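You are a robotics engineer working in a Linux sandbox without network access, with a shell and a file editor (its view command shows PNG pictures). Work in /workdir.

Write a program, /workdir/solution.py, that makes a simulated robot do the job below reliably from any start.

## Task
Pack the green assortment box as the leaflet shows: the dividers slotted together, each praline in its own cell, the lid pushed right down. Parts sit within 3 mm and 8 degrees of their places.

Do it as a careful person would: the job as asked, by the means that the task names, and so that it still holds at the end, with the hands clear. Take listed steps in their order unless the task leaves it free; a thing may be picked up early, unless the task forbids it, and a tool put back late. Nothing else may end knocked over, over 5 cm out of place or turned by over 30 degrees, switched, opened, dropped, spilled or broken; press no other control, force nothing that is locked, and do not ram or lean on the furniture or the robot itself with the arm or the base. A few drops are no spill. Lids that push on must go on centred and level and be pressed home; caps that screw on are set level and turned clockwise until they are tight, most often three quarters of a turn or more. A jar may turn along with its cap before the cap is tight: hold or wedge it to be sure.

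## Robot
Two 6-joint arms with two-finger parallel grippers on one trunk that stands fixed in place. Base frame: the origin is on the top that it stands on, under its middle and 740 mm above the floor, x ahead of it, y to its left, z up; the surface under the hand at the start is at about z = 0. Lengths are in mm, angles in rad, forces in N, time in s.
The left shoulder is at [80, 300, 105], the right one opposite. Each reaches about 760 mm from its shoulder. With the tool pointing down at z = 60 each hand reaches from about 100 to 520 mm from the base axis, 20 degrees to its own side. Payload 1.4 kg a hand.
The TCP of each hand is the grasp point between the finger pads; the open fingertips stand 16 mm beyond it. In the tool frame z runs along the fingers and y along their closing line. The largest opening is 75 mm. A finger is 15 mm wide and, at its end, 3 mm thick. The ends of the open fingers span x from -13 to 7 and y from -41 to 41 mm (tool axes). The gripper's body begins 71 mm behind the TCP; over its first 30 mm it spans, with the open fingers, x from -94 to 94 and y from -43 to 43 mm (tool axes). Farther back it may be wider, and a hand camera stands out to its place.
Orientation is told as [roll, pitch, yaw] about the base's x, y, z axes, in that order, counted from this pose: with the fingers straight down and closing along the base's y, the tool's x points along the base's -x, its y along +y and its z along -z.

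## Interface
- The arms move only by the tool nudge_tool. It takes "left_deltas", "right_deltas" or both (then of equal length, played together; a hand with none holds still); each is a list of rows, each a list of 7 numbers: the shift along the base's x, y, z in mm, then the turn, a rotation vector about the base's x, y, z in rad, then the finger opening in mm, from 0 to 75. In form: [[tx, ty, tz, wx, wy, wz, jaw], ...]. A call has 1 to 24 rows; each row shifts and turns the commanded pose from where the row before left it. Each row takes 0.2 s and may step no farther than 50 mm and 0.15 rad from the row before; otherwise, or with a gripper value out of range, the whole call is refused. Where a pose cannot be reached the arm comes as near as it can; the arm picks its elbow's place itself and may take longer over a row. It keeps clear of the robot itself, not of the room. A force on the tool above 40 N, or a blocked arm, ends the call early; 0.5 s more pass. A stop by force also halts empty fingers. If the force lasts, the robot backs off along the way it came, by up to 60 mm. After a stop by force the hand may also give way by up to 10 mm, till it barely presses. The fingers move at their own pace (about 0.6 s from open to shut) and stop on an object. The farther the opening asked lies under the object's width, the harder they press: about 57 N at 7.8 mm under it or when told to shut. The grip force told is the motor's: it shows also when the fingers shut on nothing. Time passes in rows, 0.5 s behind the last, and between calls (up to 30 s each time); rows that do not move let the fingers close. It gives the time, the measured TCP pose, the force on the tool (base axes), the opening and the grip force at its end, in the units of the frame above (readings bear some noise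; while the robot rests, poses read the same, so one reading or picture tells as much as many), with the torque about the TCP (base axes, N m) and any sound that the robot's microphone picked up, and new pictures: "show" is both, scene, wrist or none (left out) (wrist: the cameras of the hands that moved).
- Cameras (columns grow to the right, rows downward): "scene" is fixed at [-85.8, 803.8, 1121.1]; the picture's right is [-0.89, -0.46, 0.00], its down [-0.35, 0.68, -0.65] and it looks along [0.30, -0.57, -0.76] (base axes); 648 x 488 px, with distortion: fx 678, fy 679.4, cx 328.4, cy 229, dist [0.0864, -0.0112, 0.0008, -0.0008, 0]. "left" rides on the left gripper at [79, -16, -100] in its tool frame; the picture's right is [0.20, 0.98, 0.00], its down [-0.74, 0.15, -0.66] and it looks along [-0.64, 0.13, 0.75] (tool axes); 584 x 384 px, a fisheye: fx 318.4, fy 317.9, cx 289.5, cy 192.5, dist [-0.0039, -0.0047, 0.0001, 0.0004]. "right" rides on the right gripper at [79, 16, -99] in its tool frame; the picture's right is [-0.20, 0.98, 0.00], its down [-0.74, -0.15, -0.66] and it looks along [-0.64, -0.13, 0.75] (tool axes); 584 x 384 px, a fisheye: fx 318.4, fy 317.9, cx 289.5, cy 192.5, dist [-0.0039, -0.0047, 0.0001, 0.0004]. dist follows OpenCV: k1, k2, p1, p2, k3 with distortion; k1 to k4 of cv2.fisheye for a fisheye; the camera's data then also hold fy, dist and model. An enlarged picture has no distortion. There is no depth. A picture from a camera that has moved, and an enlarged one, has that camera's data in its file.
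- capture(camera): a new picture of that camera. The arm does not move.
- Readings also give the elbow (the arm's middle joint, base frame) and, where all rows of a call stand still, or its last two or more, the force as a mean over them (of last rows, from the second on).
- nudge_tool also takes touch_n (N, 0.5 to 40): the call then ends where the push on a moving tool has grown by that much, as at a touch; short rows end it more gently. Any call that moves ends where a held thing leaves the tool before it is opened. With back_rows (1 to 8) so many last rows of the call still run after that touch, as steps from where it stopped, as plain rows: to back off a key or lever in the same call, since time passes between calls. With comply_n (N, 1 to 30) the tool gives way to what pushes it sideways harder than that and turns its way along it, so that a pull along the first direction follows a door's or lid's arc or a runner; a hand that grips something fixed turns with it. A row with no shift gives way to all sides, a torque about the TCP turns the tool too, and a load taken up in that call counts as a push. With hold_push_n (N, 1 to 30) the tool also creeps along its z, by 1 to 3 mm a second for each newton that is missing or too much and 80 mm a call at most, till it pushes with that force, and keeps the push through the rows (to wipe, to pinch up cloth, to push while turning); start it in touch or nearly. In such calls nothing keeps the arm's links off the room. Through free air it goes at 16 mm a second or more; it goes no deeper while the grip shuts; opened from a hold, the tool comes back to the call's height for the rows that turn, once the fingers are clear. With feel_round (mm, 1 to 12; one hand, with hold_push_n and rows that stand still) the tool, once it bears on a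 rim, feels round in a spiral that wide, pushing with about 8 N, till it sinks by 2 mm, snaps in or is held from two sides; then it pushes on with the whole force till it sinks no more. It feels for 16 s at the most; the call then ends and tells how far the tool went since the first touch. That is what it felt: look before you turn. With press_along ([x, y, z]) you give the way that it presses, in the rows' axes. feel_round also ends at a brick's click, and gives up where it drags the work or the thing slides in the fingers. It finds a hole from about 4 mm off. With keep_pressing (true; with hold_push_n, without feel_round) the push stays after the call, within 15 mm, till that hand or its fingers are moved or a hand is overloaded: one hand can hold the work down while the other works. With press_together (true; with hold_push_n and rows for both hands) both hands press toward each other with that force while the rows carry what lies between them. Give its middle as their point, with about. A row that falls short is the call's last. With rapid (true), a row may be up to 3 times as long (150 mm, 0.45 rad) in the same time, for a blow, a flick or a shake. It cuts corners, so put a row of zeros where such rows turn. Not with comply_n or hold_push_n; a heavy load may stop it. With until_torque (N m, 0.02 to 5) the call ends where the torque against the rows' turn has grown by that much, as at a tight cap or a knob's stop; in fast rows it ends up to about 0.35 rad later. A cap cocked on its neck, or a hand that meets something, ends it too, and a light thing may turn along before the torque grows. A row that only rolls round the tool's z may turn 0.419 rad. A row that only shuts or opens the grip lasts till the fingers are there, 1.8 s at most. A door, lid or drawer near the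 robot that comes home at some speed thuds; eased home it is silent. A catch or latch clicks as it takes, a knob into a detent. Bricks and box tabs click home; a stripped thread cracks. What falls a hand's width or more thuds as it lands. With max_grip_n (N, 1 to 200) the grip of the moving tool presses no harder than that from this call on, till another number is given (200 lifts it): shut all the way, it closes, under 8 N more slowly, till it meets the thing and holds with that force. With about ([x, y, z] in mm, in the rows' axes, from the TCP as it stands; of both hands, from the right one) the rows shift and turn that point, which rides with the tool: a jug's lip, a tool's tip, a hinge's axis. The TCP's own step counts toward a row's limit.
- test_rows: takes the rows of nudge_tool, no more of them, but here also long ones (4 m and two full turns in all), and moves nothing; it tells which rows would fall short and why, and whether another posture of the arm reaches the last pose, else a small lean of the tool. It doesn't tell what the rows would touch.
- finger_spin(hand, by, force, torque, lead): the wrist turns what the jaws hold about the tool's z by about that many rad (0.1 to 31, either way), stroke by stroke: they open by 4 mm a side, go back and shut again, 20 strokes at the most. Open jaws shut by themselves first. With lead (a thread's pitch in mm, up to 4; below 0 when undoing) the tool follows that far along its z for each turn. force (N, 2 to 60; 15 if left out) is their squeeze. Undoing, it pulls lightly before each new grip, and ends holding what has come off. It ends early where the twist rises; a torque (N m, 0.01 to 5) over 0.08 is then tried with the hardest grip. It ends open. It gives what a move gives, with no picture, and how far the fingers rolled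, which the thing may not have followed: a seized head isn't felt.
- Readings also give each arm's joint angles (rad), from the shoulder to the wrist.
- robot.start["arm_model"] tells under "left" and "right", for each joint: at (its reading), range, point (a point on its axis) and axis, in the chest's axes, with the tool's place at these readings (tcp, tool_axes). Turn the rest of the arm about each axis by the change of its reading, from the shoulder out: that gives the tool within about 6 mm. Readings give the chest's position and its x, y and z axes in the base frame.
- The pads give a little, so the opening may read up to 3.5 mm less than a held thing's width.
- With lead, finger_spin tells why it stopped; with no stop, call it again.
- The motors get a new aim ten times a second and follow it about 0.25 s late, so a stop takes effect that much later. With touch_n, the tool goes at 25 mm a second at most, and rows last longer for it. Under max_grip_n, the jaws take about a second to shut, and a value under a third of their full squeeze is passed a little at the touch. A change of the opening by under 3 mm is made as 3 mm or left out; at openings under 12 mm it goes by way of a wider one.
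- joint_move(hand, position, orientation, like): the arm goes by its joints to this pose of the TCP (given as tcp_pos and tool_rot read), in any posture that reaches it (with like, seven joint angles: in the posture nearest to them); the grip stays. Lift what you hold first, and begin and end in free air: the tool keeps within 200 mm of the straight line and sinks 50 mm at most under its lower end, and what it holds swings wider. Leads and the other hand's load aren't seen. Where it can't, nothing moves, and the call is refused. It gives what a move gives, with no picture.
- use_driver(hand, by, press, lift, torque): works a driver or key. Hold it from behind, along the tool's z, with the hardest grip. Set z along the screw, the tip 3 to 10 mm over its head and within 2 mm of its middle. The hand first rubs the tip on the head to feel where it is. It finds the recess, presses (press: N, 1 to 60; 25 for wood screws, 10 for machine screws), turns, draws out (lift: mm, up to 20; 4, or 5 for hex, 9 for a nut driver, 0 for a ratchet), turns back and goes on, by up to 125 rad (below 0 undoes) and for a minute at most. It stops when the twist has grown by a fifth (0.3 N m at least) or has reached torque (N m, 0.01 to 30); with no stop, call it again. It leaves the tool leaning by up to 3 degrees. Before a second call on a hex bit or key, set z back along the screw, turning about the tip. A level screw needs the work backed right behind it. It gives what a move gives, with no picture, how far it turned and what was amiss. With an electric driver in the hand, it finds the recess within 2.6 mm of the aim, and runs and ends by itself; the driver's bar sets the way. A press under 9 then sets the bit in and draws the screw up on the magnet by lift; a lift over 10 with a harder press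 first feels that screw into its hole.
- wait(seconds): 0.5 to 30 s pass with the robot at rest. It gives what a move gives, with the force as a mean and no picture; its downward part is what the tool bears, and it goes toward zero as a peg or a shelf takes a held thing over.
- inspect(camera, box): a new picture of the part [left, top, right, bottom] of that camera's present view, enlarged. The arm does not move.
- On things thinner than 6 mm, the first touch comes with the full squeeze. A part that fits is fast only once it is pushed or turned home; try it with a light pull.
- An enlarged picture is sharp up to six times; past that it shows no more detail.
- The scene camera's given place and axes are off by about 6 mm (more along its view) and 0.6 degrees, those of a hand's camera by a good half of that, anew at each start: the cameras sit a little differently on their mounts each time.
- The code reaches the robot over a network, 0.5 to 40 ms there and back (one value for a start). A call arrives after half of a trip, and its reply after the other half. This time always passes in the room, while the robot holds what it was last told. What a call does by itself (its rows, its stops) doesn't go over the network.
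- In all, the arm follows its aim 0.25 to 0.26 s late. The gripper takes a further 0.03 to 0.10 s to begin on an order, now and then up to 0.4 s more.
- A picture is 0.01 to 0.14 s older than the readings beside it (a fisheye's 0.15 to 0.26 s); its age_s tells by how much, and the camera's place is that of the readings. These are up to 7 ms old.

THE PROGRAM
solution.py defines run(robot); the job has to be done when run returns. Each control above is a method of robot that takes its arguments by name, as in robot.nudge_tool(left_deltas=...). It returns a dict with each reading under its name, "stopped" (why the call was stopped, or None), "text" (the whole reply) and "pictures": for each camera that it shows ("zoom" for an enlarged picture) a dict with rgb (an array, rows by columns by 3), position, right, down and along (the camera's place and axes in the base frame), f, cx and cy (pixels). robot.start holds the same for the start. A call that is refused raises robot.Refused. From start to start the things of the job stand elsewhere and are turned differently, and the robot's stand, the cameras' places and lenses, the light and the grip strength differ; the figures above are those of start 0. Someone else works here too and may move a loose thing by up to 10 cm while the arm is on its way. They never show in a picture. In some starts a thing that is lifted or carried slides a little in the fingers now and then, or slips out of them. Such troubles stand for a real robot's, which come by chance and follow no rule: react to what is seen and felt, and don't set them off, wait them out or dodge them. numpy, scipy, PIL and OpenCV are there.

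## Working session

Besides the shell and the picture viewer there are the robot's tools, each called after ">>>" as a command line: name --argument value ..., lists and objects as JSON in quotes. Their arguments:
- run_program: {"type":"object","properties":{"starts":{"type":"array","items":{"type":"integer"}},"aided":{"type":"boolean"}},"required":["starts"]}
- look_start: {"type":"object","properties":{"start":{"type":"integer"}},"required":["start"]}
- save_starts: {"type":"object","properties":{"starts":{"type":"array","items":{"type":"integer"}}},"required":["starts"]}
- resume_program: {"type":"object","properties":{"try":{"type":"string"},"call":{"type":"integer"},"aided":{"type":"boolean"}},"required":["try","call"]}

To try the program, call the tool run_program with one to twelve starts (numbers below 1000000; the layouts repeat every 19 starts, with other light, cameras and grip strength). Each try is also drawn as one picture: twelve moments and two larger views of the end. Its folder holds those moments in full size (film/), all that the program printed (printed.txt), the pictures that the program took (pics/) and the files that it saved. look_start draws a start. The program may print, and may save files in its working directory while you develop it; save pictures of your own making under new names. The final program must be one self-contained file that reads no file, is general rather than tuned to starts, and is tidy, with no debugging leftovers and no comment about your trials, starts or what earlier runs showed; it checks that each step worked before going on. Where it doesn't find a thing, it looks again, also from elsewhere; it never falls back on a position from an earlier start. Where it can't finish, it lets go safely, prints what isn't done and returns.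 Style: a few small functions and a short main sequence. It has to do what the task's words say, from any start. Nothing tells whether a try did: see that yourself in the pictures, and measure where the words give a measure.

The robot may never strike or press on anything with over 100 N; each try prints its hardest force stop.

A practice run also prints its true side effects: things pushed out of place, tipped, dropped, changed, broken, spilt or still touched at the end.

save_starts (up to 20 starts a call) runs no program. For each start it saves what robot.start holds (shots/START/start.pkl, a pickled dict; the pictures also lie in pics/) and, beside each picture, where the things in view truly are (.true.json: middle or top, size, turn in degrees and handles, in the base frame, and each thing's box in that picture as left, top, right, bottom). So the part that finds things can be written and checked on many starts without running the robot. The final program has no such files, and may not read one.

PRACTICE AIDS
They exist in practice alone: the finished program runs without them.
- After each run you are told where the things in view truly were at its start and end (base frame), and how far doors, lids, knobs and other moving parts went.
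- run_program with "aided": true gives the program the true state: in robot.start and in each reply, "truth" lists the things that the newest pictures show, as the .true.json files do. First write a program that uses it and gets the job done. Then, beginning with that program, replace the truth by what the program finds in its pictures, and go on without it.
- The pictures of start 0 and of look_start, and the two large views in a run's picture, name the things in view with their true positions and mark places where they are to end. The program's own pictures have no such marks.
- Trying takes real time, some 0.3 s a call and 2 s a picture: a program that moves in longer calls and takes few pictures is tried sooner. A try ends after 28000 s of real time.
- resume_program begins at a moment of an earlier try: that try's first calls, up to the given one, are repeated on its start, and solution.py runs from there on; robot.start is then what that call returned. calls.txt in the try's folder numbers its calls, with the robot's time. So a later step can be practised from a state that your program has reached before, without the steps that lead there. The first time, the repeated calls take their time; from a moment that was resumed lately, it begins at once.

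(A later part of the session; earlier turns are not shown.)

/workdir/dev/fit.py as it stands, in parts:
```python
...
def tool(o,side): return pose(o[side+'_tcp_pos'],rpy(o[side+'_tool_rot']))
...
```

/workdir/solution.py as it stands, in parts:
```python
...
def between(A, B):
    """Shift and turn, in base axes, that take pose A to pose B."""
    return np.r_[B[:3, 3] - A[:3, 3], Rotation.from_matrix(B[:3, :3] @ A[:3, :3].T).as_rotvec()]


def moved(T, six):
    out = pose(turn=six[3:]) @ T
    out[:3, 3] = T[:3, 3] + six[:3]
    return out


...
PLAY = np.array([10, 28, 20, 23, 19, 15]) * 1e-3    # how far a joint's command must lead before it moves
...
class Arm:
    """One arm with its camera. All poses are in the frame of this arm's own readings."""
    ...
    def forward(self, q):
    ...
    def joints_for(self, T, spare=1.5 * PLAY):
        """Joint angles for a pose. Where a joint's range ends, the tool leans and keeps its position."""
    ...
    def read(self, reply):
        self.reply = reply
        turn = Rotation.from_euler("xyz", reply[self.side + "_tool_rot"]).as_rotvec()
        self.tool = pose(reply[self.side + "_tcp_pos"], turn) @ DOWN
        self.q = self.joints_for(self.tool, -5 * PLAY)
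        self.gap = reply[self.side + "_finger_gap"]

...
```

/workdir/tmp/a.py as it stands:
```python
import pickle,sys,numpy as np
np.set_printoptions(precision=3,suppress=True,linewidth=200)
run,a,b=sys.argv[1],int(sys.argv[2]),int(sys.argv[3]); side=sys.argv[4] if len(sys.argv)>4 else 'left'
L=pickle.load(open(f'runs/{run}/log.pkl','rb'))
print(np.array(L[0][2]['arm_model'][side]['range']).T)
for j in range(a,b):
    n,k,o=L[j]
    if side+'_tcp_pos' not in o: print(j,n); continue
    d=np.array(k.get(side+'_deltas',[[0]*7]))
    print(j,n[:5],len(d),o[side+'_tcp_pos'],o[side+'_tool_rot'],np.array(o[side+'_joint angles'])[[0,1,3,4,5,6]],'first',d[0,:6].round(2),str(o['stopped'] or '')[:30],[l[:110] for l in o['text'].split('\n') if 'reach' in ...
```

```bash
cd /workdir && python3 tmp/a.py 023_start13 704 742; python3 tmp/a.py 023_start17 688 712
```

```text
[[-2.583 -1.536  0.     0.035 -1.536  0.035 -2.059]
 [ 3.019  2.059  0.     3.054  1.536  3.107  2.059]]
704 nudge 2 [207.0, 31.3, 74.3] [-0.037, 0.011, -1.754] [ 1.141  0.309  1.672  1.192  1.546 -0.614] first [ 0.58 -1.28 12.26 -0.02 -0.05 -0.02]  []
705 inspect
706 inspect
707 nudge 2 [207.9, 31.3, 78.6] [-0.03, -0.024, -1.761] [ 1.131  0.276  1.691  1.171  1.532 -0.63 ] first [ 2.19 -2.61 10.01 -0.13  0.01 -0.02]  []
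708 nudge 2 [207.2, 32.7, 76.4] [-0.033, -0.042, -1.754] [ 1.124  0.26   1.717  1.15   1.518 -0.63 ] first [ 0.79 -1.04  4.2  -0.12  0.02  0.03]  []
709 nudge 2 [207.8, 34.9, 70.7] [-0.04, -0.042, -1.745] [ 1.117  0.26   1.74   1.131  1.513 -0.63 ] first [  1.45   3.94 -17.96  -0.03   0.03   0.03]  []
710 nudge 2 [207.2, 32.6, 72.2] [-0.033, -0.045, -1.752] [ 1.122  0.262  1.733  1.131  1.517 -0.63 ] first [ 4.34 -7.18 17.05 -0.05 -0.06 -0.01]  []
711 nudge 2 [207.7, 34.9, 71.1] [-0.036, -0.042, -1.75] [ 1.119  0.26   1.738  1.131  1.517 -0.632] first [ 3.18 10.45 -6.13  0.02  0.01 -0.  ]  []
712 nudge 2 [207.9, 34.8, 71.3] [-0.036, -0.042, -1.75] [ 1.119  0.26   1.738  1.131  1.517 -0.632] first [0.1  0.94 7.12 0.   0.   0.  ]  []
713 nudge 2 [208.0, 34.7, 71.4] [-0.036, -0.042, -1.75] [ 1.119  0.26   1.737  1.131  1.517 -0.632] first [ 3.52 -6.85  6.04 -0.02 -0.01  0.  ]  []
714 inspect
715 inspect
716 nudge 2 [208.1, 34.8, 77.3] [-0.026, -0.08, -1.757] [ 1.11   0.222  1.758  1.114  1.501 -0.646] first [ 2.56 -3.29 10.66 -0.13  0.01 -0.02]  []
717 nudge 2 [208.6, 35.8, 73.5] [-0.036, -0.096, -1.75] [ 1.098  0.216  1.778  1.093  1.484 -0.653] first [ 1.15 -1.93  2.8  -0.12  0.02 -0.01]  []
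718 nudge 2 [208.1, 37.2, 68.4] [-0.038, -0.105, -1.747] [ 1.094  0.209  1.805  1.066  1.477 -0.653] first [-1.15 -1.79 -6.58 -0.08  0.02  0.02]  []
719 nudge 2 [207.9, 37.5, 65.4] [-0.045, -0.096, -1.747] [ 1.094  0.222  1.805  1.066  1.477 -0.653] first [ -6.44   0.03 -15.79   0.04   0.02  -0.02]  []
720 nudge 2 [207.4, 35.8, 67.5] [-0.038, -0.105, -1.752] [ 1.098  0.213  1.805  1.063  1.477 -0.653] first [ -0.85 -12.1   12.14  -0.07  -0.04  -0.02]  []
721 nudge 2 [208.5, 36.4, 67.5] [-0.038, -0.105, -1.749] [ 1.094  0.213  1.805  1.063  1.477 -0.653] first [-3.69 16.75 -4.26  0.05  0.03  0.02]  []
722 nudge 2 [207.4, 37.0, 66.8] [-0.038, -0.101, -1.752] [ 1.098  0.213  1.808  1.063  1.478 -0.653] first [-11.95  12.83  -5.19   0.06   0.03  -0.02]  []
723 inspect
724 inspect
725 nudge 3 [206.4, 28.9, 70.0] [-0.044, -0.071, -1.751] [ 1.119  0.26   1.738  1.112  1.494 -0.634] first [-3.35 -4.03  0.88  0.08 -0.    0.01]  []
726 nudge 2 [206.6, 29.3, 73.5] [-0.042, -0.068, -1.752] [ 1.119  0.258  1.728  1.126  1.497 -0.634] first [ 5.73  4.94 21.85 -0.01 -0.05 -0.  ]  []
727 nudge 2 [206.2, 31.2, 72.0] [-0.047, -0.063, -1.751] [ 1.117  0.258  1.735  1.126  1.496 -0.634] first [ 0.94  9.6  -4.69  0.03  0.01  0.02]  []
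728 nudge 2 [207.2, 30.1, 71.8] [-0.042, -0.066, -1.75] [ 1.117  0.258  1.735  1.119  1.499 -0.634] first [ 6.95  1.32 -6.69  0.01 -0.04  0.  ]  []
729 nudge 2 [206.8, 31.0, 72.2] [-0.04, -0.066, -1.75] [ 1.117  0.255  1.738  1.119  1.499 -0.634] first [-6.1  12.76  6.5   0.02  0.01  0.  ]  []
730 inspect
731 inspect
732 nudge 4 [203.9, 20.9, 72.8] [-0.039, 0.03, -1.751] [ 1.164  0.356  1.616  1.215  1.555 -0.586] first [-3.25 -1.96 -2.68  0.09 -0.01  0.01]  []
733 nudge 2 [205.3, 22.0, 76.3] [-0.035, 0.037, -1.751] [ 1.162  0.356  1.604  1.23   1.562 -0.588] first [10.6   9.43 10.77  0.03 -0.03  0.01]  []
734 nudge 2 [204.8, 22.5, 76.5] [-0.037, 0.038, -1.751] [ 1.164  0.356  1.604  1.234  1.562 -0.588] first [-3.33  9.25  3.69  0.04  0.01 -0.  ]  []
735 nudge 2 [205.5, 22.2, 76.2] [-0.033, 0.037, -1.75] [ 1.162  0.356  1.606  1.229  1.564 -0.588] first [10.61  4.   -6.98  0.01 -0.04  0.02]  []
736 nudge 2 [204.7, 24.0, 74.7] [-0.038, 0.043, -1.751] [ 1.162  0.356  1.613  1.23   1.564 -0.588] first [ 1.87  9.52 -5.65  0.02  0.01  0.02]  []
737 nudge 2 [204.9, 24.1, 74.8] [-0.038, 0.043, -1.749] [ 1.161  0.356  1.613  1.23   1.564 -0.588] first [ 7.16 -2.55  4.22 -0.02 -0.01  0.02]  []
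738 nudge 2 [205.7, 23.7, 75.4] [-0.037, 0.042, -1.749] [ 1.159  0.356  1.609  1.23   1.564 -0.588] first [ 2.64 -5.88  4.97 -0.02 -0.01  0.  ]  []
739 inspect
740 inspect
741 nudge 2 [205.9, 20.5, 76.7] [-0.038, 0.054, -1.756] [ 1.166  0.377  1.58   1.251  1.569 -0.588] first [-2.67  2.01 -0.88  0.1  -0.01 -0.04]  []
[[-2.583 -1.536  0.     0.035 -1.536  0.035 -2.059]
 [ 3.019  2.059  0.     3.054  1.536  3.107  2.059]]
688 nudge 5 [358.5, 235.2, 96.0] [-0.026, 0.005, 1.187] [0.068 0.152 1.777 1.189 1.557 1.255] first [ 1.79  0.71 19.72 -0.   -0.02  0.  ]  []
689 nudge 24 [274.1, 117.8, 105.2] [-0.017, -0.03, -0.759] [ 0.703  0.176  1.705  1.23   1.552 -0.056] first [ 0.65 -0.09 21.28  0.   -0.01  0.  ]  []
690 nudge 20 [211.9, 36.5, 92.7] [0.018, -0.031, -2.196] [ 1.162  0.178  1.754  1.18   1.552 -1.033] first [-3.14 -4.4  -0.05  0.   -0.   -0.08]  []
691 inspect
692 inspect
693 nudge 4 [212.9, 37.0, 77.1] [0.024, -0.037, -2.211] [ 1.159  0.178  1.819  1.108  1.55  -1.052] first [ -1.06   4.17 -20.17   0.01   0.02  -0.  ]  []
694 nudge 2 [211.6, 35.5, 77.1] [0.024, -0.045, -2.211] [ 1.161  0.176  1.817  1.105  1.543 -1.051] first [-7.09 -2.04 12.4  -0.02  0.04  0.  ]  []
695 nudge 2 [211.4, 35.5, 77.1] [0.024, -0.045, -2.213] [ 1.161  0.176  1.817  1.105  1.543 -1.051] first [-0.64 -1.21 15.52  0.    0.    0.  ]  []
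696 nudge 2 [211.7, 35.1, 77.5] [0.026, -0.047, -2.213] [ 1.161  0.176  1.815  1.105  1.543 -1.051] first [-0.21  0.03  2.12  0.05  0.02 -0.  ]  []
697 nudge 2 [212.4, 35.1, 78.0] [0.026, -0.047, -2.211] [ 1.159  0.176  1.813  1.107  1.543 -1.051] first [-0.04  0.38  2.09  0.05  0.02  0.  ]  []
698 nudge 2 [212.5, 34.9, 79.3] [0.026, -0.047, -2.211] [ 1.159  0.176  1.808  1.112  1.543 -1.051] first [0.24 1.07 1.71 0.05 0.02 0.  ]  []
699 nudge 2 [212.5, 35.0, 79.4] [0.026, -0.047, -2.211] [ 1.159  0.176  1.808  1.112  1.543 -1.051] first [-0.52  1.23  0.12  0.06  0.02 -0.  ]  []
700 nudge 2 [212.1, 35.3, 79.0] [0.025, -0.045, -2.212] [ 1.159  0.176  1.81   1.112  1.543 -1.051] first [-0.55  1.37 -1.26  0.06  0.02 -0.  ]  []
701 nudge 2 [212.2, 35.4, 78.9] [0.025, -0.045, -2.212] [ 1.159  0.176  1.81   1.112  1.543 -1.051] first [-0.68  0.95 -1.27  0.06  0.02 -0.  ]  []
702 nudge 2 [214.6, 29.4, 76.5] [0.049, -0.059, -2.215] [ 1.159  0.176  1.819  1.075  1.543 -1.052] first [  5.57 -24.25 -12.08  -0.05   0.01  -0.03]  []
703 nudge 2 [213.4, 32.5, 75.9] [0.035, -0.053, -2.215] [ 1.159  0.178  1.819  1.087  1.543 -1.052] first [-5.57  0.68 -7.49  0.06  0.06 -0.03]  []
704 nudge 2 [212.2, 34.6, 73.4] [0.028, -0.047, -2.215] [ 1.161  0.18   1.829  1.087  1.543 -1.052] first [-7.03  3.18 -5.42  0.08  0.04 -0.02]  []
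705 nudge 2 [212.2, 34.5, 71.6] [0.021, -0.045, -2.213] [ 1.161  0.187  1.827  1.087  1.543 -1.052] first [-5.89  0.27 -4.95  0.06  0.06  0.  ]  []
706 nudge 2 [212.6, 34.2, 79.2] [0.045, -0.057, -2.217] [ 1.159  0.159  1.827  1.087  1.543 -1.054] first [ 1.26 -0.87 29.41 -0.04 -0.02 -0.03]  []
707 nudge 2 [212.4, 34.3, 69.2] [0.014, -0.04, -2.215] [ 1.161  0.197  1.824  1.089  1.543 -1.054] first [-5.2  -0.57 -4.72  0.05  0.06 -0.  ]  []
708 nudge 2 [212.3, 33.2, 79.2] [0.044, -0.057, -2.217] [ 1.161  0.162  1.824  1.087  1.541 -1.054] first [-4.88 -1.84 25.56 -0.04  0.01 -0.  ]  []
709 nudge 2 [211.7, 34.2, 70.4] [0.016, -0.042, -2.216] [ 1.161  0.194  1.824  1.089  1.541 -1.054] first [-1.31  2.17 -2.47  0.05  0.05  0.02]  []
710 inspect
711 inspect
```

```bash
cd /workdir && cat > dev/tp.py <<'E'
import pickle,sys,numpy as np
sys.path.insert(0,'/workdir')
from solution import *
np.set_printoptions(precision=0,suppress=True,linewidth=200)
run,a,b=sys.argv[1],int(sys.argv[2]),int(sys.argv[3]); side=sys.argv[4] if len(sys.argv)>4 else 'left'
L=pickle.load(open(f'runs/{run}/log.pkl','rb'))
class R: start=L[0][2]
A=Arm(R,side); aim=A.tool
f=lambda v:' '.join('%4.0f'%x for x in v)
for j in range(1,b):
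    n,k,o=L[j]
    if n=='joint_move' and k['hand']==side: aim=A.tool; A.read(o); continue
    if n!='nudge_tool' or side+'_deltas' not in k: continue
    aims=[]
    for r in k[side+'_deltas']: aim=moved(aim,np.array(r[:6])); aims.append(aim)
    q0=A.q; A.read(o)
    if j>=a:
        t=[1e3*(A.joints_for(x,-5*PLAY)-q0) for x in (aims[0],aims[-1])]
        print(j,len(aims),'tap',f(t[0][:5]),' rest',f(t[1][:5]),' dq',f(1e3*(A.q-q0)[:5]),' z %.1f'%A.tool[2,3],'F',f(o[side+'_contact_force']))
E
python3 dev/tp.py 023_start17 693 735; echo; python3 dev/tp.py 023_start18 754 790
```

```text
693 4 tap   -8   12   33  -46  -22  rest   -3    0   31  -52  -12  dq   -4   -1   63  -70   -3  z 77.1 F    0   -0   -1
694 2 tap    2  -12  -71   67  -49  rest    2  -12  -12    6   -7  dq    2   -1   -0   -3   -7  z 77.1 F    2   -6    1
695 2 tap    2  -12  -73   76   -3  rest    2  -12  -14    9   -3  dq    1   -1    1   -0   -0  z 77.1 F    2   -4    2
696 2 tap    2   36  -77   79   -3  rest    2  -10  -15   11   -3  dq   -1   -1   -1   -1   -1  z 77.5 F    1   -5    1
697 2 tap    2   40  -79   84   -3  rest    2   -9  -17   13   -3  dq   -2    1   -3    2   -0  z 78.0 F    2   -5    1
698 2 tap    2   41  -77   84   -3  rest    2   -8  -18   14   -3  dq   -0   -0   -5    5   -0  z 79.3 F    1   -5    2
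699 2 tap    2   43  -71   77   -3  rest    2   -7  -17   13   -3  dq   -0   -0    0    0   -0  z 79.4 F    2   -6    1
700 2 tap    2   45  -71   76   -3  rest    2   -6  -17   12   -3  dq    1    0    2    0    1  z 79.0 F    3   -5    2
701 2 tap    2   47  -73   76   -3  rest    2   -5  -18   12   -3  dq   -0   -0    1   -0   -0  z 78.9 F    2   -4    2
702 2 tap    2   56  -47  -55  -35  rest    2   -2   -9    2   -4  dq    1    0    8  -36   -0  z 76.5 F    2   -5    2
703 2 tap    2   60  -61   99  -36  rest    2    0  -14   19   -5  dq   -1    2    1   13   -2  z 75.9 F    4   -4    2
704 2 tap   20   60  -62   81   -4  rest    3    1  -14   15   -4  dq    2    1    9   -1    2  z 73.4 F    2   -4    1
705 2 tap    2   61  -77   84  -36  rest    2    2  -19   16   -5  dq   -1    8   -3    1   -2  z 71.6 F    2   -4    2
706 2 tap    2  -59  -73   81   -4  rest    2   -4  -17   16   -4  dq    0  -28    2   -0    1  z 79.2 F   -1    1    2
707 2 tap    2   88  -76   82  -35  rest    2   13  -19   16   -5  dq    0   39   -4    1   -0  z 69.2 F    3   -6    0
708 2 tap    2  -70  -69   81  -35  rest    2   -9  -16   15   -5  dq    2  -35   -0    1    0  z 79.2 F   -1    1    2
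709 2 tap  -16   79  -69   80  -36  rest    1   11  -16   15   -6  dq    0   31    0    1   -1  z 70.4 F    3   -6    0
712 2 tap    1  -70  -70   91   -5  rest    1  -10  -17   18   -5  dq   -4  -41    3    0   -0  z 81.4 F    0   -0    2
713 2 tap   25   79  -74   90   -5  rest    3   12  -18   18   -5  dq    1   34   -4    7   -0  z 72.9 F    2   -6    0
714 2 tap   24  -55  -68   77   -5  rest    3   -6  -16   14   -5  dq   -0  -40   11   -3   -2  z 81.5 F    0   -0    3
715 2 tap   26   84  -85   82   -5  rest    4   14  -19   16   -5  dq    1   26    1    2    1  z 74.0 F    2   -6    1
716 2 tap    3   45  -86   78   -5  rest    3    2  -19   15   -5  dq    1    1   -6    3    1  z 75.1 F    2   -5    2
717 2 tap    3   45  -77   73   -5  rest    3    2  -19   13   -5  dq   -0    2   -5    3   -0  z 75.7 F    2   -3    1
718 2 tap    3    1  -69   68   -5  rest    3    1  -16   12   -5  dq    1   -2    2   -2    1  z 75.8 F    0   -2    1
719 2 tap    3    1  -71   71   -5  rest    3    1  -17   13   -5  dq    1    2   -7    4   -1  z 77.0 F    1   -1   -1
720 2 tap  -16   44  -53   55  -38  rest    3    2  -11    8   -6  dq   -1   -1    1   -2   -2  z 76.8 F    2   -4    1
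721 2 tap    4   47  -55   58   -5  rest    4    3  -12    9   -5  dq    1    1   -0    0    2  z 76.6 F    2   -4    1
722 2 tap  -15   47  -55   57  -37  rest    3    3  -12    9   -6  dq   -1    1    4   -2   -1  z 75.5 F    2   -4    2
723 2 tap    4   46  -61   60   -5  rest    4    4  -14   10   -5  dq    1   -1    2   -3    1  z 75.3 F    2   -4    2
724 2 tap  -14   50  -64   65   -5  rest    4    5  -15   11   -5  dq    1    5   -1    0   -0  z 74.1 F    2   -4    2
725 2 tap  -17  -41  -63   65   -5  rest    3    2  -14   11   -5  dq    2  -13    6   -6    0  z 76.2 F    2   -1    2
726 2 tap  -23   60  -73   75  -36  rest    1   10  -17   14   -6  dq   -1   13   -1    0   -2  z 72.9 F    3   -4    1
727 2 tap  -20  -37  -71   75   -5  rest    1    3  -17   14   -5  dq   -3  -11    2   -1    0  z 75.6 F    1   -2    2
730 2 tap   24   71  -86   94   -5  rest    4   16  -19   19   -5  dq    5   13   -6    8    1  z 73.6 F    1   -4    3
731 2 tap  -23   55  -80   80   -5  rest    1   11  -19   15   -5  dq   -3    1   -0    0    2  z 73.4 F    2   -2    1
732 2 tap    2   57  -80   80  -38  rest    2   12  -19   15   -6  dq   -2    7   -2   -2   -2  z 71.9 F    2   -4    3
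733 2 tap   23    8  -77   84   -5  rest    3    8  -19   16   -5  dq    1   -0    1   -1    0  z 71.8 F    2   -4    2
734 2 tap    2    8  -78   86  -36  rest    2    8  -19   17   -6  dq   -0    1   -2    2   -1  z 71.8 F    1   -4    1

754 4 tap  -19   50  -34  -20  -37  rest  -21   53  -35   -3  -41  dq  -10   20   11  -49  -11  z 88.8 F    1   -3    3
755 2 tap  -37  110  -86   99  -82  rest   -2   28  -27   28  -16  dq   -3   22   16    2   -9  z 77.5 F    4   -7    1
756 2 tap  -38   82  -86   99  -82  rest   -2   23  -27   28  -16  dq   -2   -0    5   -3   -6  z 76.1 F    3   -6    3
757 2 tap  -35   84  -86   99  -79  rest   -2   23  -27   28  -14  dq    2   -5    9   -8    2  z 75.8 F    4   -7    5
758 2 tap  -40   92  -86   99  -82  rest   -4   26  -27   28  -15  dq   -1   -3    4   -3   -1  z 75.7 F    3   -7    5
759 2 tap  -40   95  -86   99  -81  rest   -4   27  -27   28  -15  dq    0    3   -3    3    1  z 75.7 F    3   -4    3
760 2 tap  -41   92  -86   99  -82  rest   -4   26  -27   28  -15  dq   -1    2   -3    3   -1  z 75.8 F    3   -6    5
761 2 tap  -39   89  -86   99  -81  rest   -4   25  -27   28  -15  dq    0    3   -4    4    0  z 75.8 F    3   -7    5
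762 2 tap  -39   84  -86   99  -82  rest   -4   23  -27   28  -15  dq   -0   -0    0    0   -0  z 75.9 F    3   -7    5
763 3 tap  -15   41  -65   47  -33  rest   -7   16  -51   28  -17  dq   -1   -1    0   -1    0  z 76.3 F    1   -2    0
764 2 tap  -37   92  -86   99  -82  rest   -4   26  -27   28  -15  dq    0    2   -0    2   -2  z 75.7 F    3   -7    5
765 2 tap  -38   90  -86   99  -77  rest   -4   25  -27   28  -14  dq    0   -0    0   -0    0  z 75.7 F    2   -7    5
766 2 tap  -38   90  -86   99  -77  rest   -4   25  -27   28  -14  dq   -0   -3    4   -3    0  z 75.7 F    3   -6    5
767 2 tap  -38   95  -86   99  -78  rest   -4   27  -27   28  -14  dq    0    1   -1    1    1  z 75.7 F    2   -6    4
768 2 tap  -39   94  -86   99  -80  rest   -4   27  -27   28  -14  dq   -0    1   -0   -0   -0  z 75.6 F    4   -7    5
769 2 tap  -38   93  -86   99  -80  rest   -4   26  -27   28  -14  dq   -0   -6    7   -7   -0  z 75.6 F    2   -6    6
770 2 tap  -37  101  -86   99  -80  rest   -4   29  -27   28  -14  dq   -1    1   -2    2   -1  z 75.5 F    4   -6    6
771 2 tap  -36   99  -86   99  -77  rest   -3   28  -27   28  -14  dq    0    3   -4    4    0  z 75.6 F    2   -7    6
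774 2 tap   38   89  -86   99   -6  rest    3   25  -27   28   -6  dq   17    1    1   -0   11  z 75.5 F    1   -7    6
775 2 tap  -43   88  -86   99  -63  rest   -6   25  -27   28  -11  dq    2   -3    5   -5   -1  z 75.4 F    1   -7    6
776 2 tap  -43   93  -86   99  -60  rest   -6   26  -27   28  -10  dq    1    2   -3    2   -1  z 75.4 F    1   -6    6
777 2 tap  -43   90  -86   99  -57  rest   -6   26  -27   28   -9  dq   -0    0   -0    0   -0  z 75.4 F    2   -5    4
778 2 tap  -43   90  -86   99  -57  rest   -6   25  -27   28   -9  dq   -1   -0    0   -0   -0  z 75.4 F    1   -6    6
779 2 tap  -43   91  -86   99  -57  rest   -6   26  -27   28   -9  dq   -0    1   -2    1   -1  z 75.4 F    2   -5    6
780 2 tap  -43   89  -86   99  -56  rest   -6   25  -27   28   -9  dq   -1    0   -1    0   -0  z 75.5 F    2   -7    5
781 2 tap  -43   89  -86   99  -56  rest   -6   25  -27   28   -9  dq    0   -1    2   -2    1  z 75.4 F    1   -7    4
782 2 tap  -43   92  -86   99  -57  rest   -6   26  -27   28   -9  dq   -0    1   -1    1   -1  z 75.3 F    2   -6    6
783 2 tap  -43   91  -86   98  -56  rest   -6   26  -27   28   -9  dq   -1   -1    0    1   -0  z 75.5 F    2   -6    6
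784 2 tap  -43   91  -86   97  -56  rest   -6   26  -27   28   -9  dq   -2    1   -2    2   -2  z 75.5 F    2   -7    6
785 2 tap  -41   90  -86   95  -51  rest   -5   25  -27   28   -8  dq   -1    0   -0    0    0  z 75.5 F    2   -6    6
786 2 tap  -38   90  -86   94  -51  rest   -4   25  -27   28   -8  dq    2   -1    1   -2    2  z 75.5 F    2   -7    6
787 2 tap  -43   91  -86   97  -56  rest   -6   26  -27   28   -9  dq   -2    3   -5    5   -2  z 75.6 F    2   -7    4
788 2 tap  -40   87  -86   89  -50  rest   -5   24  -27   27   -8  dq   -1    1   -1    0   -0  z 75.6 F    2   -6    4
789 2 tap  -38   86  -86   88  -50  rest   -4   24  -27   26   -8  dq    0    0   -0    0    0  z 75.6 F    2   -7    5
```

```bash
cd /workdir && grep -E "^\[(70[5-6]|71[45]|72[34]|73[01])\] fit" runs/023_start13/full.txt | cut -c1-150
```

```text
[705] fit 380 [181] q 0.92 (0.95 0.90) tries 2 d [ 0. -0. -0. -0. -0. -0.] at [ 0. -0. 23.]
[706] fit 380 [182] q 0.79 (0.86 0.72) tries 2 d [ 0.   0.8  0.5 -0.1 -0.2 -0.2] at [ 0.  1. 24.]
[706] fit 692 [181, 182] q 0.82 (0.83 0.81) tries 2 d [-0.6 -0.1 -2.8 -0.1  2.8 -0.1] at [-1. -1. -3.]
[714] fit 380 [183] q 0.92 (0.93 0.90) tries 2 d [ 0.1  0.  -0.   0.  -0.2  0. ] at [ 1.  0. 24.]
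[715] fit 380 [184] q 0.87 (0.88 0.86) tries 2 d [ 1.2 -1.3  0.9 -0.1 -0.7  0.1] at [ 2. -1. 24.]
[715] fit 692 [183, 184] q 0.73 (0.75 0.71) tries 2 d [-0.5 -0.1 -2.9  0.2  2.7  0. ] at [-2.  1. -4.]
[723] fit 380 [185] q 0.91 (0.92 0.90) tries 2 d [ 0. -0. -0. -0. -0. -0.] at [ 0.  0. 23.]
[724] fit 380 [186] q 0.92 (0.94 0.90) tries 2 d [-0.5 -0.   1.   0.   0.7 -0. ] at [-0.  0. 24.]
[724] fit 692 [185, 186] q 0.75 (0.80 0.70) tries 8 d [-4.2 -0.1  4.8  0.2 -1.5 -0. ] at [-3. -0.  4.]
[730] fit 380 [187] q 0.91 (0.92 0.90) tries 2 d [-0.  0.  0.  0.  0. -0.] at [ 0. -0. 24.]
[731] fit 380 [188] q 0.92 (0.95 0.89) tries 2 d [-0.6  0.2 -1.4  0.1  0.  -0.1] at [-1.  0. 23.]
[731] fit 692 [187, 188] q 0.77 (0.73 0.81) tries 2 d [-0.4  0.2  1.7 -0.2 -6.   0.2] at [ 0. -0.  3.]
```

```bash
cd /workdir && cat > dev/tq.py <<'E'
import pickle,sys,numpy as np
sys.path.insert(0,'/workdir')
from solution import *
run,a,b=sys.argv[1],int(sys.argv[2]),int(sys.argv[3]); side=sys.argv[4] if len(sys.argv)>4 else 'left'
L=pickle.load(open(f'runs/{run}/log.pkl','rb'))
class R: start=L[0][2]
A=Arm(R,side); aim=A.tool
f=lambda v:' '.join('%4.0f'%x for x in v)
for j in range(1,min(b,len(L))):
    n,k,o=L[j]
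    if n=='joint_move' and k['hand']==side:
        aim=A.tool; A.read(o)
        if j>=a: print(j,'jm')
        continue
    if n!='nudge_tool' or side+'_deltas' not in k: continue
    for r in k[side+'_deltas']: aim=moved(aim,np.array(r[:6]))
    A.read(o)
    if j>=a and len(k[side+'_deltas'])>int(sys.argv[5] if len(sys.argv)>5 else 2):
        print(j,len(k[side+'_deltas']),'aim-q',f(1e3*(A.joints_for(aim,-5*PLAY)-A.q)),' at',f(A.tool[:3,3]),'F',f(o[side+'_contact_force']),'dt %.1f'%(o['time']-L[j-1][2].get('time',o['time'])),[l[:100] for l in o['text'].split('\n') if not l.startswith(('left','right','time','chest'))])
E
python3 dev/tq.py 023_start17 180 700; echo; python3 dev/tq.py 023_start18 230 756
```

```text
181 6 aim-q    0   -2   -2   -2    1    1  at  270  294   28 F    2    0    1 dt 1.7 []
182 5 aim-q    0    3   -8    5   -1    0  at  271  295   37 F   -1   -1   -2 dt 1.6 []
183 5 aim-q    1    7  -12   10    0    1  at  272  295   70 F   -3    0   -2 dt 1.5 []
184 24 aim-q    3   23  -24   20  -13  -19  at  236   36  111 F   -4    6   -3 dt 5.3 []
185 4 aim-q   -3   -6   -2  -17    1   -5  at  235   38   72 F   -0   -1   -0 dt 1.4 []
188 4 aim-q   -1   -3   -5  -14    6   -0  at  238   36   55 F   -1    1   -0 dt 0.0 []
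260 4 aim-q   -0    2   -0  -11   -1    4  at  239   36   29 F   -0   -2    2 dt 0.0 []
261 6 aim-q   -0    2  -12    2    1    2  at  239   36   29 F   -0    1    0 dt 1.7 []
262 5 aim-q   -1   -4  -19   14    0   -1  at  238   36   34 F   -0    1   -1 dt 1.6 []
263 4 aim-q   -1    3  -16   15   -1   -0  at  239   35   55 F   -0    0   -2 dt 1.3 []
264 3 aim-q   -0   -2  -15   20   -3    1  at  241   34   73 F   -0   -1   -1 dt 1.1 []
268 14 aim-q    3   -4   -3   11    0   -6  at  274  270  135 F    0   -1    0 dt 3.4 []
274 10 aim-q   -1    2  -14   16  -17   -8  at  271  247  113 F   -3   -2   -2 dt 2.6 []
420 6 aim-q   -0    2   -7    2    1    3  at  272  247  113 F   -0    0    0 dt 1.7 []
421 5 aim-q   -0   -4  -18   21   -0   -1  at  274  247  117 F    0    1   -2 dt 1.6 []
422 4 aim-q    1    5  -15   24   -0    1  at  277  247  138 F    0    0   -0 dt 1.3 []
424 9 aim-q   -1  -11   -4   -7   -0    9  at  269  270  134 F    0    0    1 dt 2.4 []
425 13 aim-q   -1   -3  -29   22   -2  -18  at  186   94  144 F   -1    1   -2 dt 3.1 []
427 7 aim-q   -2    7  -36    3   -4  -17  at  201   53  116 F   -2    4   -3 dt 0.0 []
429 13 aim-q   -5  -15   -3   17  -12   -2  at  275  270  133 F    1   -0    0 dt 0.0 []
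430 9 aim-q   -3   -5   -4   25  -33  -19  at  231  258  124 F    0    0    0 dt 2.4 []
439 6 aim-q   -1    3  -12    5    0    0  at  232  258  124 F   -2    0   -1 dt 1.7 []
440 5 aim-q   -4   -5  -12   20   -3   -2  at  234  258  129 F    0    1   -1 dt 1.6 []
441 4 aim-q    1    5  -18   27   -2   -7  at  237  258  148 F    0    1   -1 dt 1.3 []
443 9 aim-q    4  -12  -18   -0   -3    9  at  268  272  131 F   -0    0   -2 dt 2.4 []
444 13 aim-q   -3   -1  -28   21    2  -21  at  186   94  145 F   -1    1   -2 dt 3.1 []
446 7 aim-q   -0    8  -35    5   -7  -11  at  203   53  117 F   -2    3   -3 dt 0.0 []
448 13 aim-q   -5  -10   -6   18  -15    2  at  275  271  133 F    1    0    1 dt 0.0 []
449 9 aim-q   -1    1   -6   25  -33  -20  at  196  258  136 F    0   -2    0 dt 2.3 []
651 8 aim-q    3   -0  -24    2   -0    8  at  266  272  132 F   -2    1   -3 dt 0.0 []
653 12 aim-q   -2    5  -29   21    2  -15  at  190   98  146 F   -2    1   -3 dt 2.9 []
655 7 aim-q    2    3  -28    3   -5  -10  at  205   52  117 F    0    2   -1 dt 0.0 []
657 13 aim-q   -3   -6  -11   20  -13    2  at  274  271  132 F   -1    1   -1 dt 0.0 []
660 7 aim-q    1   -5   -4   24  -11  -21  at  218  269  149 F    1    1    0 dt 0.0 []
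662 9 aim-q   -1   10  -27    4  -12  -12  at  330  241  119 F   -6    1   -2 dt 0.0 []
664 16 aim-q   -0  -24    9  -16  -13    9  at  354  234  110 F    0   -1   -0 dt 0.0 []
666 4 aim-q    5  -17    2  -12   -6    1  at  355  237   91 F   -1    1   -1 dt 0.0 []
672 4 aim-q    2  -21    6  -18   -3    1  at  354  236   73 F   -2   -0   -1 dt 1.3 []
686 6 aim-q    2  -13   -0   -3   -3    1  at  354  235   61 F   -4   -0    0 dt 1.7 []
687 5 aim-q    3   -9   -2    3    1    2  at  356  235   69 F   -2   -1   -2 dt 1.5 []
688 5 aim-q   -1  -20   -4    8   -2   -3  at  358  235   96 F   -1   -0   -1 dt 1.6 []
689 24 aim-q    6   12  -33   11  -15  -24  at  274  118  105 F   -5    4   -2 dt 5.4 []
690 20 aim-q    3    5  -38   17   -4  -13  at  212   36   93 F   -1    1   -1 dt 4.5 []
693 4 aim-q    1    1  -31   18   -9   -6  at  213   37   77 F    0   -0   -1 dt 0.0 []

272 4 aim-q   -3    1   -0  -10   -2   -1  at  227  -19   30 F    2   -1    1 dt 0.0 []
273 6 aim-q   -5   -2   -8   -1    0   -1  at  227  -19   30 F    2   -1    1 dt 1.7 []
274 5 aim-q   -0   -7  -12    6    1    2  at  226  -19   35 F   -0    0   -2 dt 1.6 []
275 4 aim-q    1   -9   -7    6    2    1  at  227  -20   54 F    1   -1   -1 dt 1.3 []
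276 3 aim-q   -1    4  -11    6    2    3  at  227  -19   77 F   -1    2   -2 dt 1.1 []
280 16 aim-q   -9   -1   -2   -1   -8  -12  at  270  269  136 F    0   -0   -1 dt 3.7 []
286 10 aim-q   -4    7   -9    8  -19  -15  at  254  229  115 F   -1   -0   -0 dt 2.6 []
427 6 aim-q    1   -2   -6   -1    3    1  at  255  230  116 F    1   -1    0 dt 1.7 []
428 5 aim-q   -1    0  -12    9   -0   -0  at  255  230  122 F    0   -0   -2 dt 1.6 []
429 4 aim-q   -2   12  -16   18   -0    1  at  256  229  144 F   -3    1   -2 dt 1.3 []
431 9 aim-q    1   -5   -6  -11    3   11  at  268  270  135 F    1    1   -0 dt 2.4 []
432 14 aim-q   -7    2  -20   10   -4  -27  at  174   58  148 F   -2    5   -3 dt 3.3 []
434 7 aim-q   -5   11  -27    3   -3  -22  at  199   -5  120 F   -1    5   -3 dt 0.0 []
436 15 aim-q  -11  -10    5  -10  -15   -6  at  270  270  136 F    1   -0    0 dt 0.0 []
437 9 aim-q   -1   -3   -1   -8  -35  -20  at  220  204  127 F    1    0    0 dt 2.3 []
445 6 aim-q   -3   -1   -9   -0    0   -4  at  220  204  127 F   -0    1   -0 dt 1.7 []
446 5 aim-q   -2   -4  -13    9   -0    0  at  220  203  133 F    3    0   -0 dt 1.6 []
447 4 aim-q   -1   -4  -12   11    0    1  at  221  203  153 F    1    0   -3 dt 1.3 []
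449 9 aim-q   -8   -6  -17   -3    2    1  at  266  268  132 F   -1   -1   -2 dt 2.3 []
450 14 aim-q   -6    4  -20   12   -0  -22  at  177   56  148 F   -1    3   -3 dt 3.3 []
452 7 aim-q   -2   10  -25    2    0  -17  at  200   -4  120 F   -2    4   -2 dt 0.0 []
454 15 aim-q   -7   -6   -3   -4  -13    0  at  270  271  135 F   -1   -0   -1 dt 0.0 []
455 9 aim-q    2    4    3  -12  -39  -21  at  186  204  140 F    0    1    0 dt 2.4 []
516 6 aim-q   -4   -3   -9   -1  -12   -3  at  186  206  139 F    0   -0   -2 dt 1.7 []
517 4 aim-q    2   -1   -4   -3  -14   -6  at  186  208  146 F   -0    0   -2 dt 1.4 []
518 4 aim-q    1   -5  -10    1  -16   -5  at  186  210  167 F    1    0   -1 dt 1.3 []
693 8 aim-q   -3    3  -26  -10  -13   -8  at  263  272  132 F   -3    0   -3 dt 0.0 []
695 14 aim-q   -9   18  -39   14  -16  -44  at  176   60  148 F   -0    2   -1 dt 3.3 []
697 7 aim-q   -8   22  -46    9  -23  -37  at  200   -3  119 F   -2    6   -5 dt 0.0 []
699 15 aim-q  -10  -12   10  -11  -38  -18  at  272  273  137 F    3   -1    2 dt 0.0 []
702 7 aim-q   -2   -2   -5    8  -37  -40  at  214  273  150 F    1    0    0 dt 0.0 []
704 6 aim-q   -6    6  -16   11  -40  -30  at  210  304  149 F   -2   -2   -2 dt 0.0 []
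706 11 aim-q   -5    2  -20   -3  -42  -19  at  351  375  119 F   -5   -2   -2 dt 0.0 []
708 12 aim-q    3   26  -45   40  -42  -35  at  402  387  110 F   -0   -1   -0 dt 0.0 []
710 5 aim-q    7   13  -41   31  -31  -24  at  402  383   84 F    2   -0    0 dt 0.0 []
719 4 aim-q    1    9  -39   31  -18   -9  at  403  380   65 F    1    0    0 dt 1.5 []
748 6 aim-q    1   15  -19   17   -7   -5  at  402  376   54 F    5    1    3 dt 1.7 []
749 5 aim-q    1    6  -30   27   -6   -7  at  402  377   58 F    2    0   -1 dt 1.5 []
750 5 aim-q    2   16  -51   50   -7   -5  at  402  379   85 F   -3   -0   -3 dt 1.6 []
751 21 aim-q  -12   35  -57   34  -14  -47  at  197  -15   99 F    0    0   -1 dt 4.7 []
754 4 aim-q  -11   33  -46   46  -31  -34  at  201  -23   89 F    1   -3    3 dt 0.0 []
```

```bash
cd /workdir && cat > tmp/b.py <<'E'
import pickle,sys,numpy as np
sys.path.insert(0,'/workdir')
from solution import *
f=lambda v:' '.join('%4.0f'%x for x in v)
for run in sys.argv[1:]:
    side='left'
    L=pickle.load(open(f'runs/{run}/log.pkl','rb'))
    class R: start=L[0][2]
    A=Arm(R,side); aims=[A.tool]*3; out=[]
    for j in range(1,len(L)):
        n,k,o=L[j]
        if n=='joint_move' and k['hand']==side: aims=[A.tool]*3; A.read(o); out.append((j,None)); continue
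        if n!='nudge_tool' or side+'_deltas' not in k: continue
        for r in k[side+'_deltas']:
            r=np.array(r[:6]); aims=[moved(aims[0],r),moved(aims[1],np.r_[r[:3].round(1),r[3:].round(3)]),moved(aims[2],np.r_[r[:3].round(0),r[3:].round(2)])]
        A.read(o)
        out.append((j,[between(A.tool,a)*[1,1,1,1e3,1e3,1e3] for a in aims[:2]]))
    print(run,'jm at',[j for j,x in out if x is None])
    out=[x for x in out if x[1] is not None]
    for i in range(0,len(out),45):
        m=np.median([x[1] for x in out[i:i+45]],axis=0); print(out[i][0],f(m[0]),' | ',f(m[1]))
E
python3 tmp/b.py 023_start17 023_start18 023_start12
```

```text
023_start17 jm at [1, 1960]
5    1   -0    2   -1   -5   -0  |     1   -0    2   -2  -11    2
67    1   -1    1   -1   -5    0  |     1   -1    1    6   -4    9
128    1   -0    0    1   -3    1  |     0   -0    1    8    3   14
189    1   -1    0   -4   -3    3  |     1   -1    1    9    0   14
248    1   -1    4   -5   -5    1  |     1   -1    4    6   -2   11
673   -0   -2    5   -5   -2   -2  |     0   -1    4   -9  -17    9
723   -1   -2    2    3    8   -3  |    -0   -2    1   12  -11    7
776   -1   -2    1    2    9   -3  |    -1   -2    0   12   -9    9
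825   -1   -2    2    1    8   -3  |    -1   -2    1   13  -12    9
876   -1   -2    2    0    8   -3  |    -1   -2    1   16  -12    9
927   -0   -2    2   -0    7   -1  |    -1   -2    1   19  -11   12
978   -1   -2    2   -0    8   -2  |    -1   -2    1   20  -11   10
1029   -1   -2    2    2    8   -2  |    -1   -2    1   23  -22    8
1089   -1   -1    1    6   11   -3  |    -2   -2   -0   24  -22    7
1140   -1   -1    1    6    9   -2  |    -1   -2   -0   22  -25    9
1191   -1   -1    1    5    9   -2  |    -1   -1    0   22  -24    8
1240   -1   -1    1    9    9   -3  |    -2   -1   -0   26  -27    6
1291   -1   -1    1   12   10   -3  |    -2   -0   -1   28  -23    7
1342   -1   -1    1   12   11   -5  |    -2   -0   -1   30  -18    6
1391   -2   -1    2    9    9   -7  |    -2   -1   -0   32  -11    9
1453   -2   -2    2   10   10   -9  |    -1   -1   -1   34   -6   12
1502   -2   -2    2    8   11   -8  |    -1   -1   -1   32   -5   16
1553   -2   -2    2   10   11   -8  |    -2   -1   -1   36   -4   23
1604   -2   -2    2   10   11   -9  |    -1   -1   -1   37   -2   24
1655   -2   -2    1   10   12  -10  |    -1   -1   -1   38   -1   21
1706   -2   -2    1   10   15  -10  |    -2   -1   -1   39   -1   21
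1755   -2   -2    1   11   11  -11  |    -1   -1   -1   43   -2   18
1806   -2   -2    2   10   10  -12  |    -1   -0   -0   44   -3   24
1868   -2   -1    2   15   10   -8  |    -1    0   -1   46   -3   29
1917   -2   -1    2   13   13   -8  |    -2    0   -1   39    3   27
023_start18 jm at [1, 1042]
5    1   -0    1   -0   -5    1  |     1   -0    1    1   -4   -8
95    1   -1    1   -2   -3    1  |     0   -0    1    1   -2   -9
156    2   -1    1   -3   -2    1  |    -0   -1    1   -1    3  -15
217    2   -1   -0    0   -2    2  |    -0   -1   -0   15    6  -26
276    2   -2    3  -13   -3   -7  |     1   -2    3   -0    2  -47
725    1   -2   -0   -9   11  -10  |    -1   -2   -0    4    9  -48
775    1   -0   -2   24   16   -8  |    -1   -1   -2   30    2  -45
824    0   -0   -3   25   19   -8  |    -1   -1   -3   32    2  -45
875    0   -0   -2   23   17   -8  |    -1   -1   -2   29    4  -43
926   -0   -0   -2   23   19   -9  |    -1   -2   -3   29    4  -44
977   -0   -0   -2   23   18   -8  |    -1   -2   -2   29    4  -44
1028   -0   -1    1   16   14   -7  |    -1   -2    1   18    2  -43
023_start12 jm at [1, 610]
5    1   -1    1   -3   -4    1  |     1   -1    2   -5   -3   -1
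69    1   -1   -0   -0    0   -2  |     0   -0    0    1   -3    2
128    0   -1   -0   -1    0    2  |     1   -0    0   -1   -1    3
189    1   -1    1   -2   -4    3  |     1   -0    1   -5    2    1
576    1   -2    2   -6   -5    3  |     1   -1    2  -12    2    1
```

```bash
cd /workdir && cat > tmp/b.py <<'E'
import pickle,sys,numpy as np
sys.path.insert(0,'/workdir')
from solution import *
f=lambda v:' '.join('%4.0f'%x for x in v)
for run in sys.argv[2:]:
    side=sys.argv[1]
    L=pickle.load(open(f'runs/{run}/log.pkl','rb'))
    class R: start=L[0][2]
    A=Arm(R,side); aim=A.tool; D=[]
    for j in range(1,len(L)):
        n,k,o=L[j]
        if n=='joint_move' and k['hand']==side: aim=A.tool; A.read(o); continue
        if n!='nudge_tool' or side+'_deltas' not in k: continue
        for r in k[side+'_deltas']: aim=moved(aim,np.array(r[:6]))
        A.read(o)
        J=A.forward(A.q)[1]; tau=J[:3].T@o[side+'_contact_force']/1e3+J[3:].T@o[side+'_wrist_torque']
        D.append(np.r_[j,1e3*(A.joints_for(aim,-5*PLAY)-A.q),tau,A.tool[:3,3],A.q].tolist())
    D=np.array(D); e=D[:,1:7]; t=D[:,7:13]
    de=np.diff(e,axis=0); dt=np.diff(t,axis=0); c=(de*de).sum(0)/(de*dt).sum(0)
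    print(run,'mrad per Nm',c.round(1))
    res=e-t*c
    for i in range(0,len(D),int(20)):
        if D[i,0]>800: break
        print('%4d'%D[i,0],f(np.median(res[i:i+20],axis=0)),' at',f(np.median(D[i:i+20,13:16],axis=0)))
E
python3 tmp/b.py left 023_start17 023_start18
```

```text
023_start17 mrad per Nm [-144.5 -289.6  -21.6  116.7 -328.  -255.2]
   5   -0   35   -4   15   11    0  at  297  260   48
  34    5   42   -3   -2    3    3  at  213   35   50
  60    5   34    1   -7   -8    6  at  211   33   40
  90    1   27   -2   -7   12   -2  at  232  311   51
 114    2   47    6  -34   24   -5  at  214    4   49
 142    4   27   -2  -10    1   -0  at  215    5   40
 171    7   63    4  -10   -5    1  at  269  294   42
 194   -6   62    4  -34   12    2  at  240   35   47
 222    7   79   -2  -12   -6    6  at  240   36   47
 248    1   52   -8   10   -2   -1  at  239   36   39
 427  -10   57   -6   -9   -6  -13  at  236  258  130
 668   43  119   21  -78  -17  -31  at  354  235   66
 689   23 -128  -51  133   -2  -52  at  212   35   78
 713   14 -128  -48  118   12  -44  at  211   36   75
 735   18 -116  -44   89    8  -33  at  211   36   73
 759   10 -101  -41   86    9  -37  at  211   36   73
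 781    5 -103  -38   68   19  -22  at  212   35   73
023_start18 mrad per Nm [ -34.   -41.6  -40.    87.5 -293.1 -242.5]
   5   -2    5    7   -7   12   -2  at  293  294   63
  62   -3    9    8   -9   -7    6  at  203  -25   55
  88   -0    3    7   -7  -17   14  at  201  -25   45
 116    4    1   -5    4  -33    8  at  215  326   46
 144   -5    9    1  -10   30   -9  at  206  -52   51
 168   -1    8   -9    0    3    2  at  204  -51   41
 198    4    8   -7   -6  -20    6  at  256  320   53
 222   -4   11    3  -13   17   -9  at  229  -21   50
 248   -6    6  -13    8   13   -8  at  228  -19   40
 276   -5    9    3   -6   -9  -10  at  224  205  134
 517    3   -1  -46   47  -24  -35  at  398  379   97
 720    7  -17  -80   97  -26  -54  at  403  377   64
 741    0  -27 -104  114    3  -62  at  301  180   76
 763    6  -53 -154  161   34  -98  at  195  -18   76
 785    6  -59 -152  160   53 -102  at  196  -18   76
```

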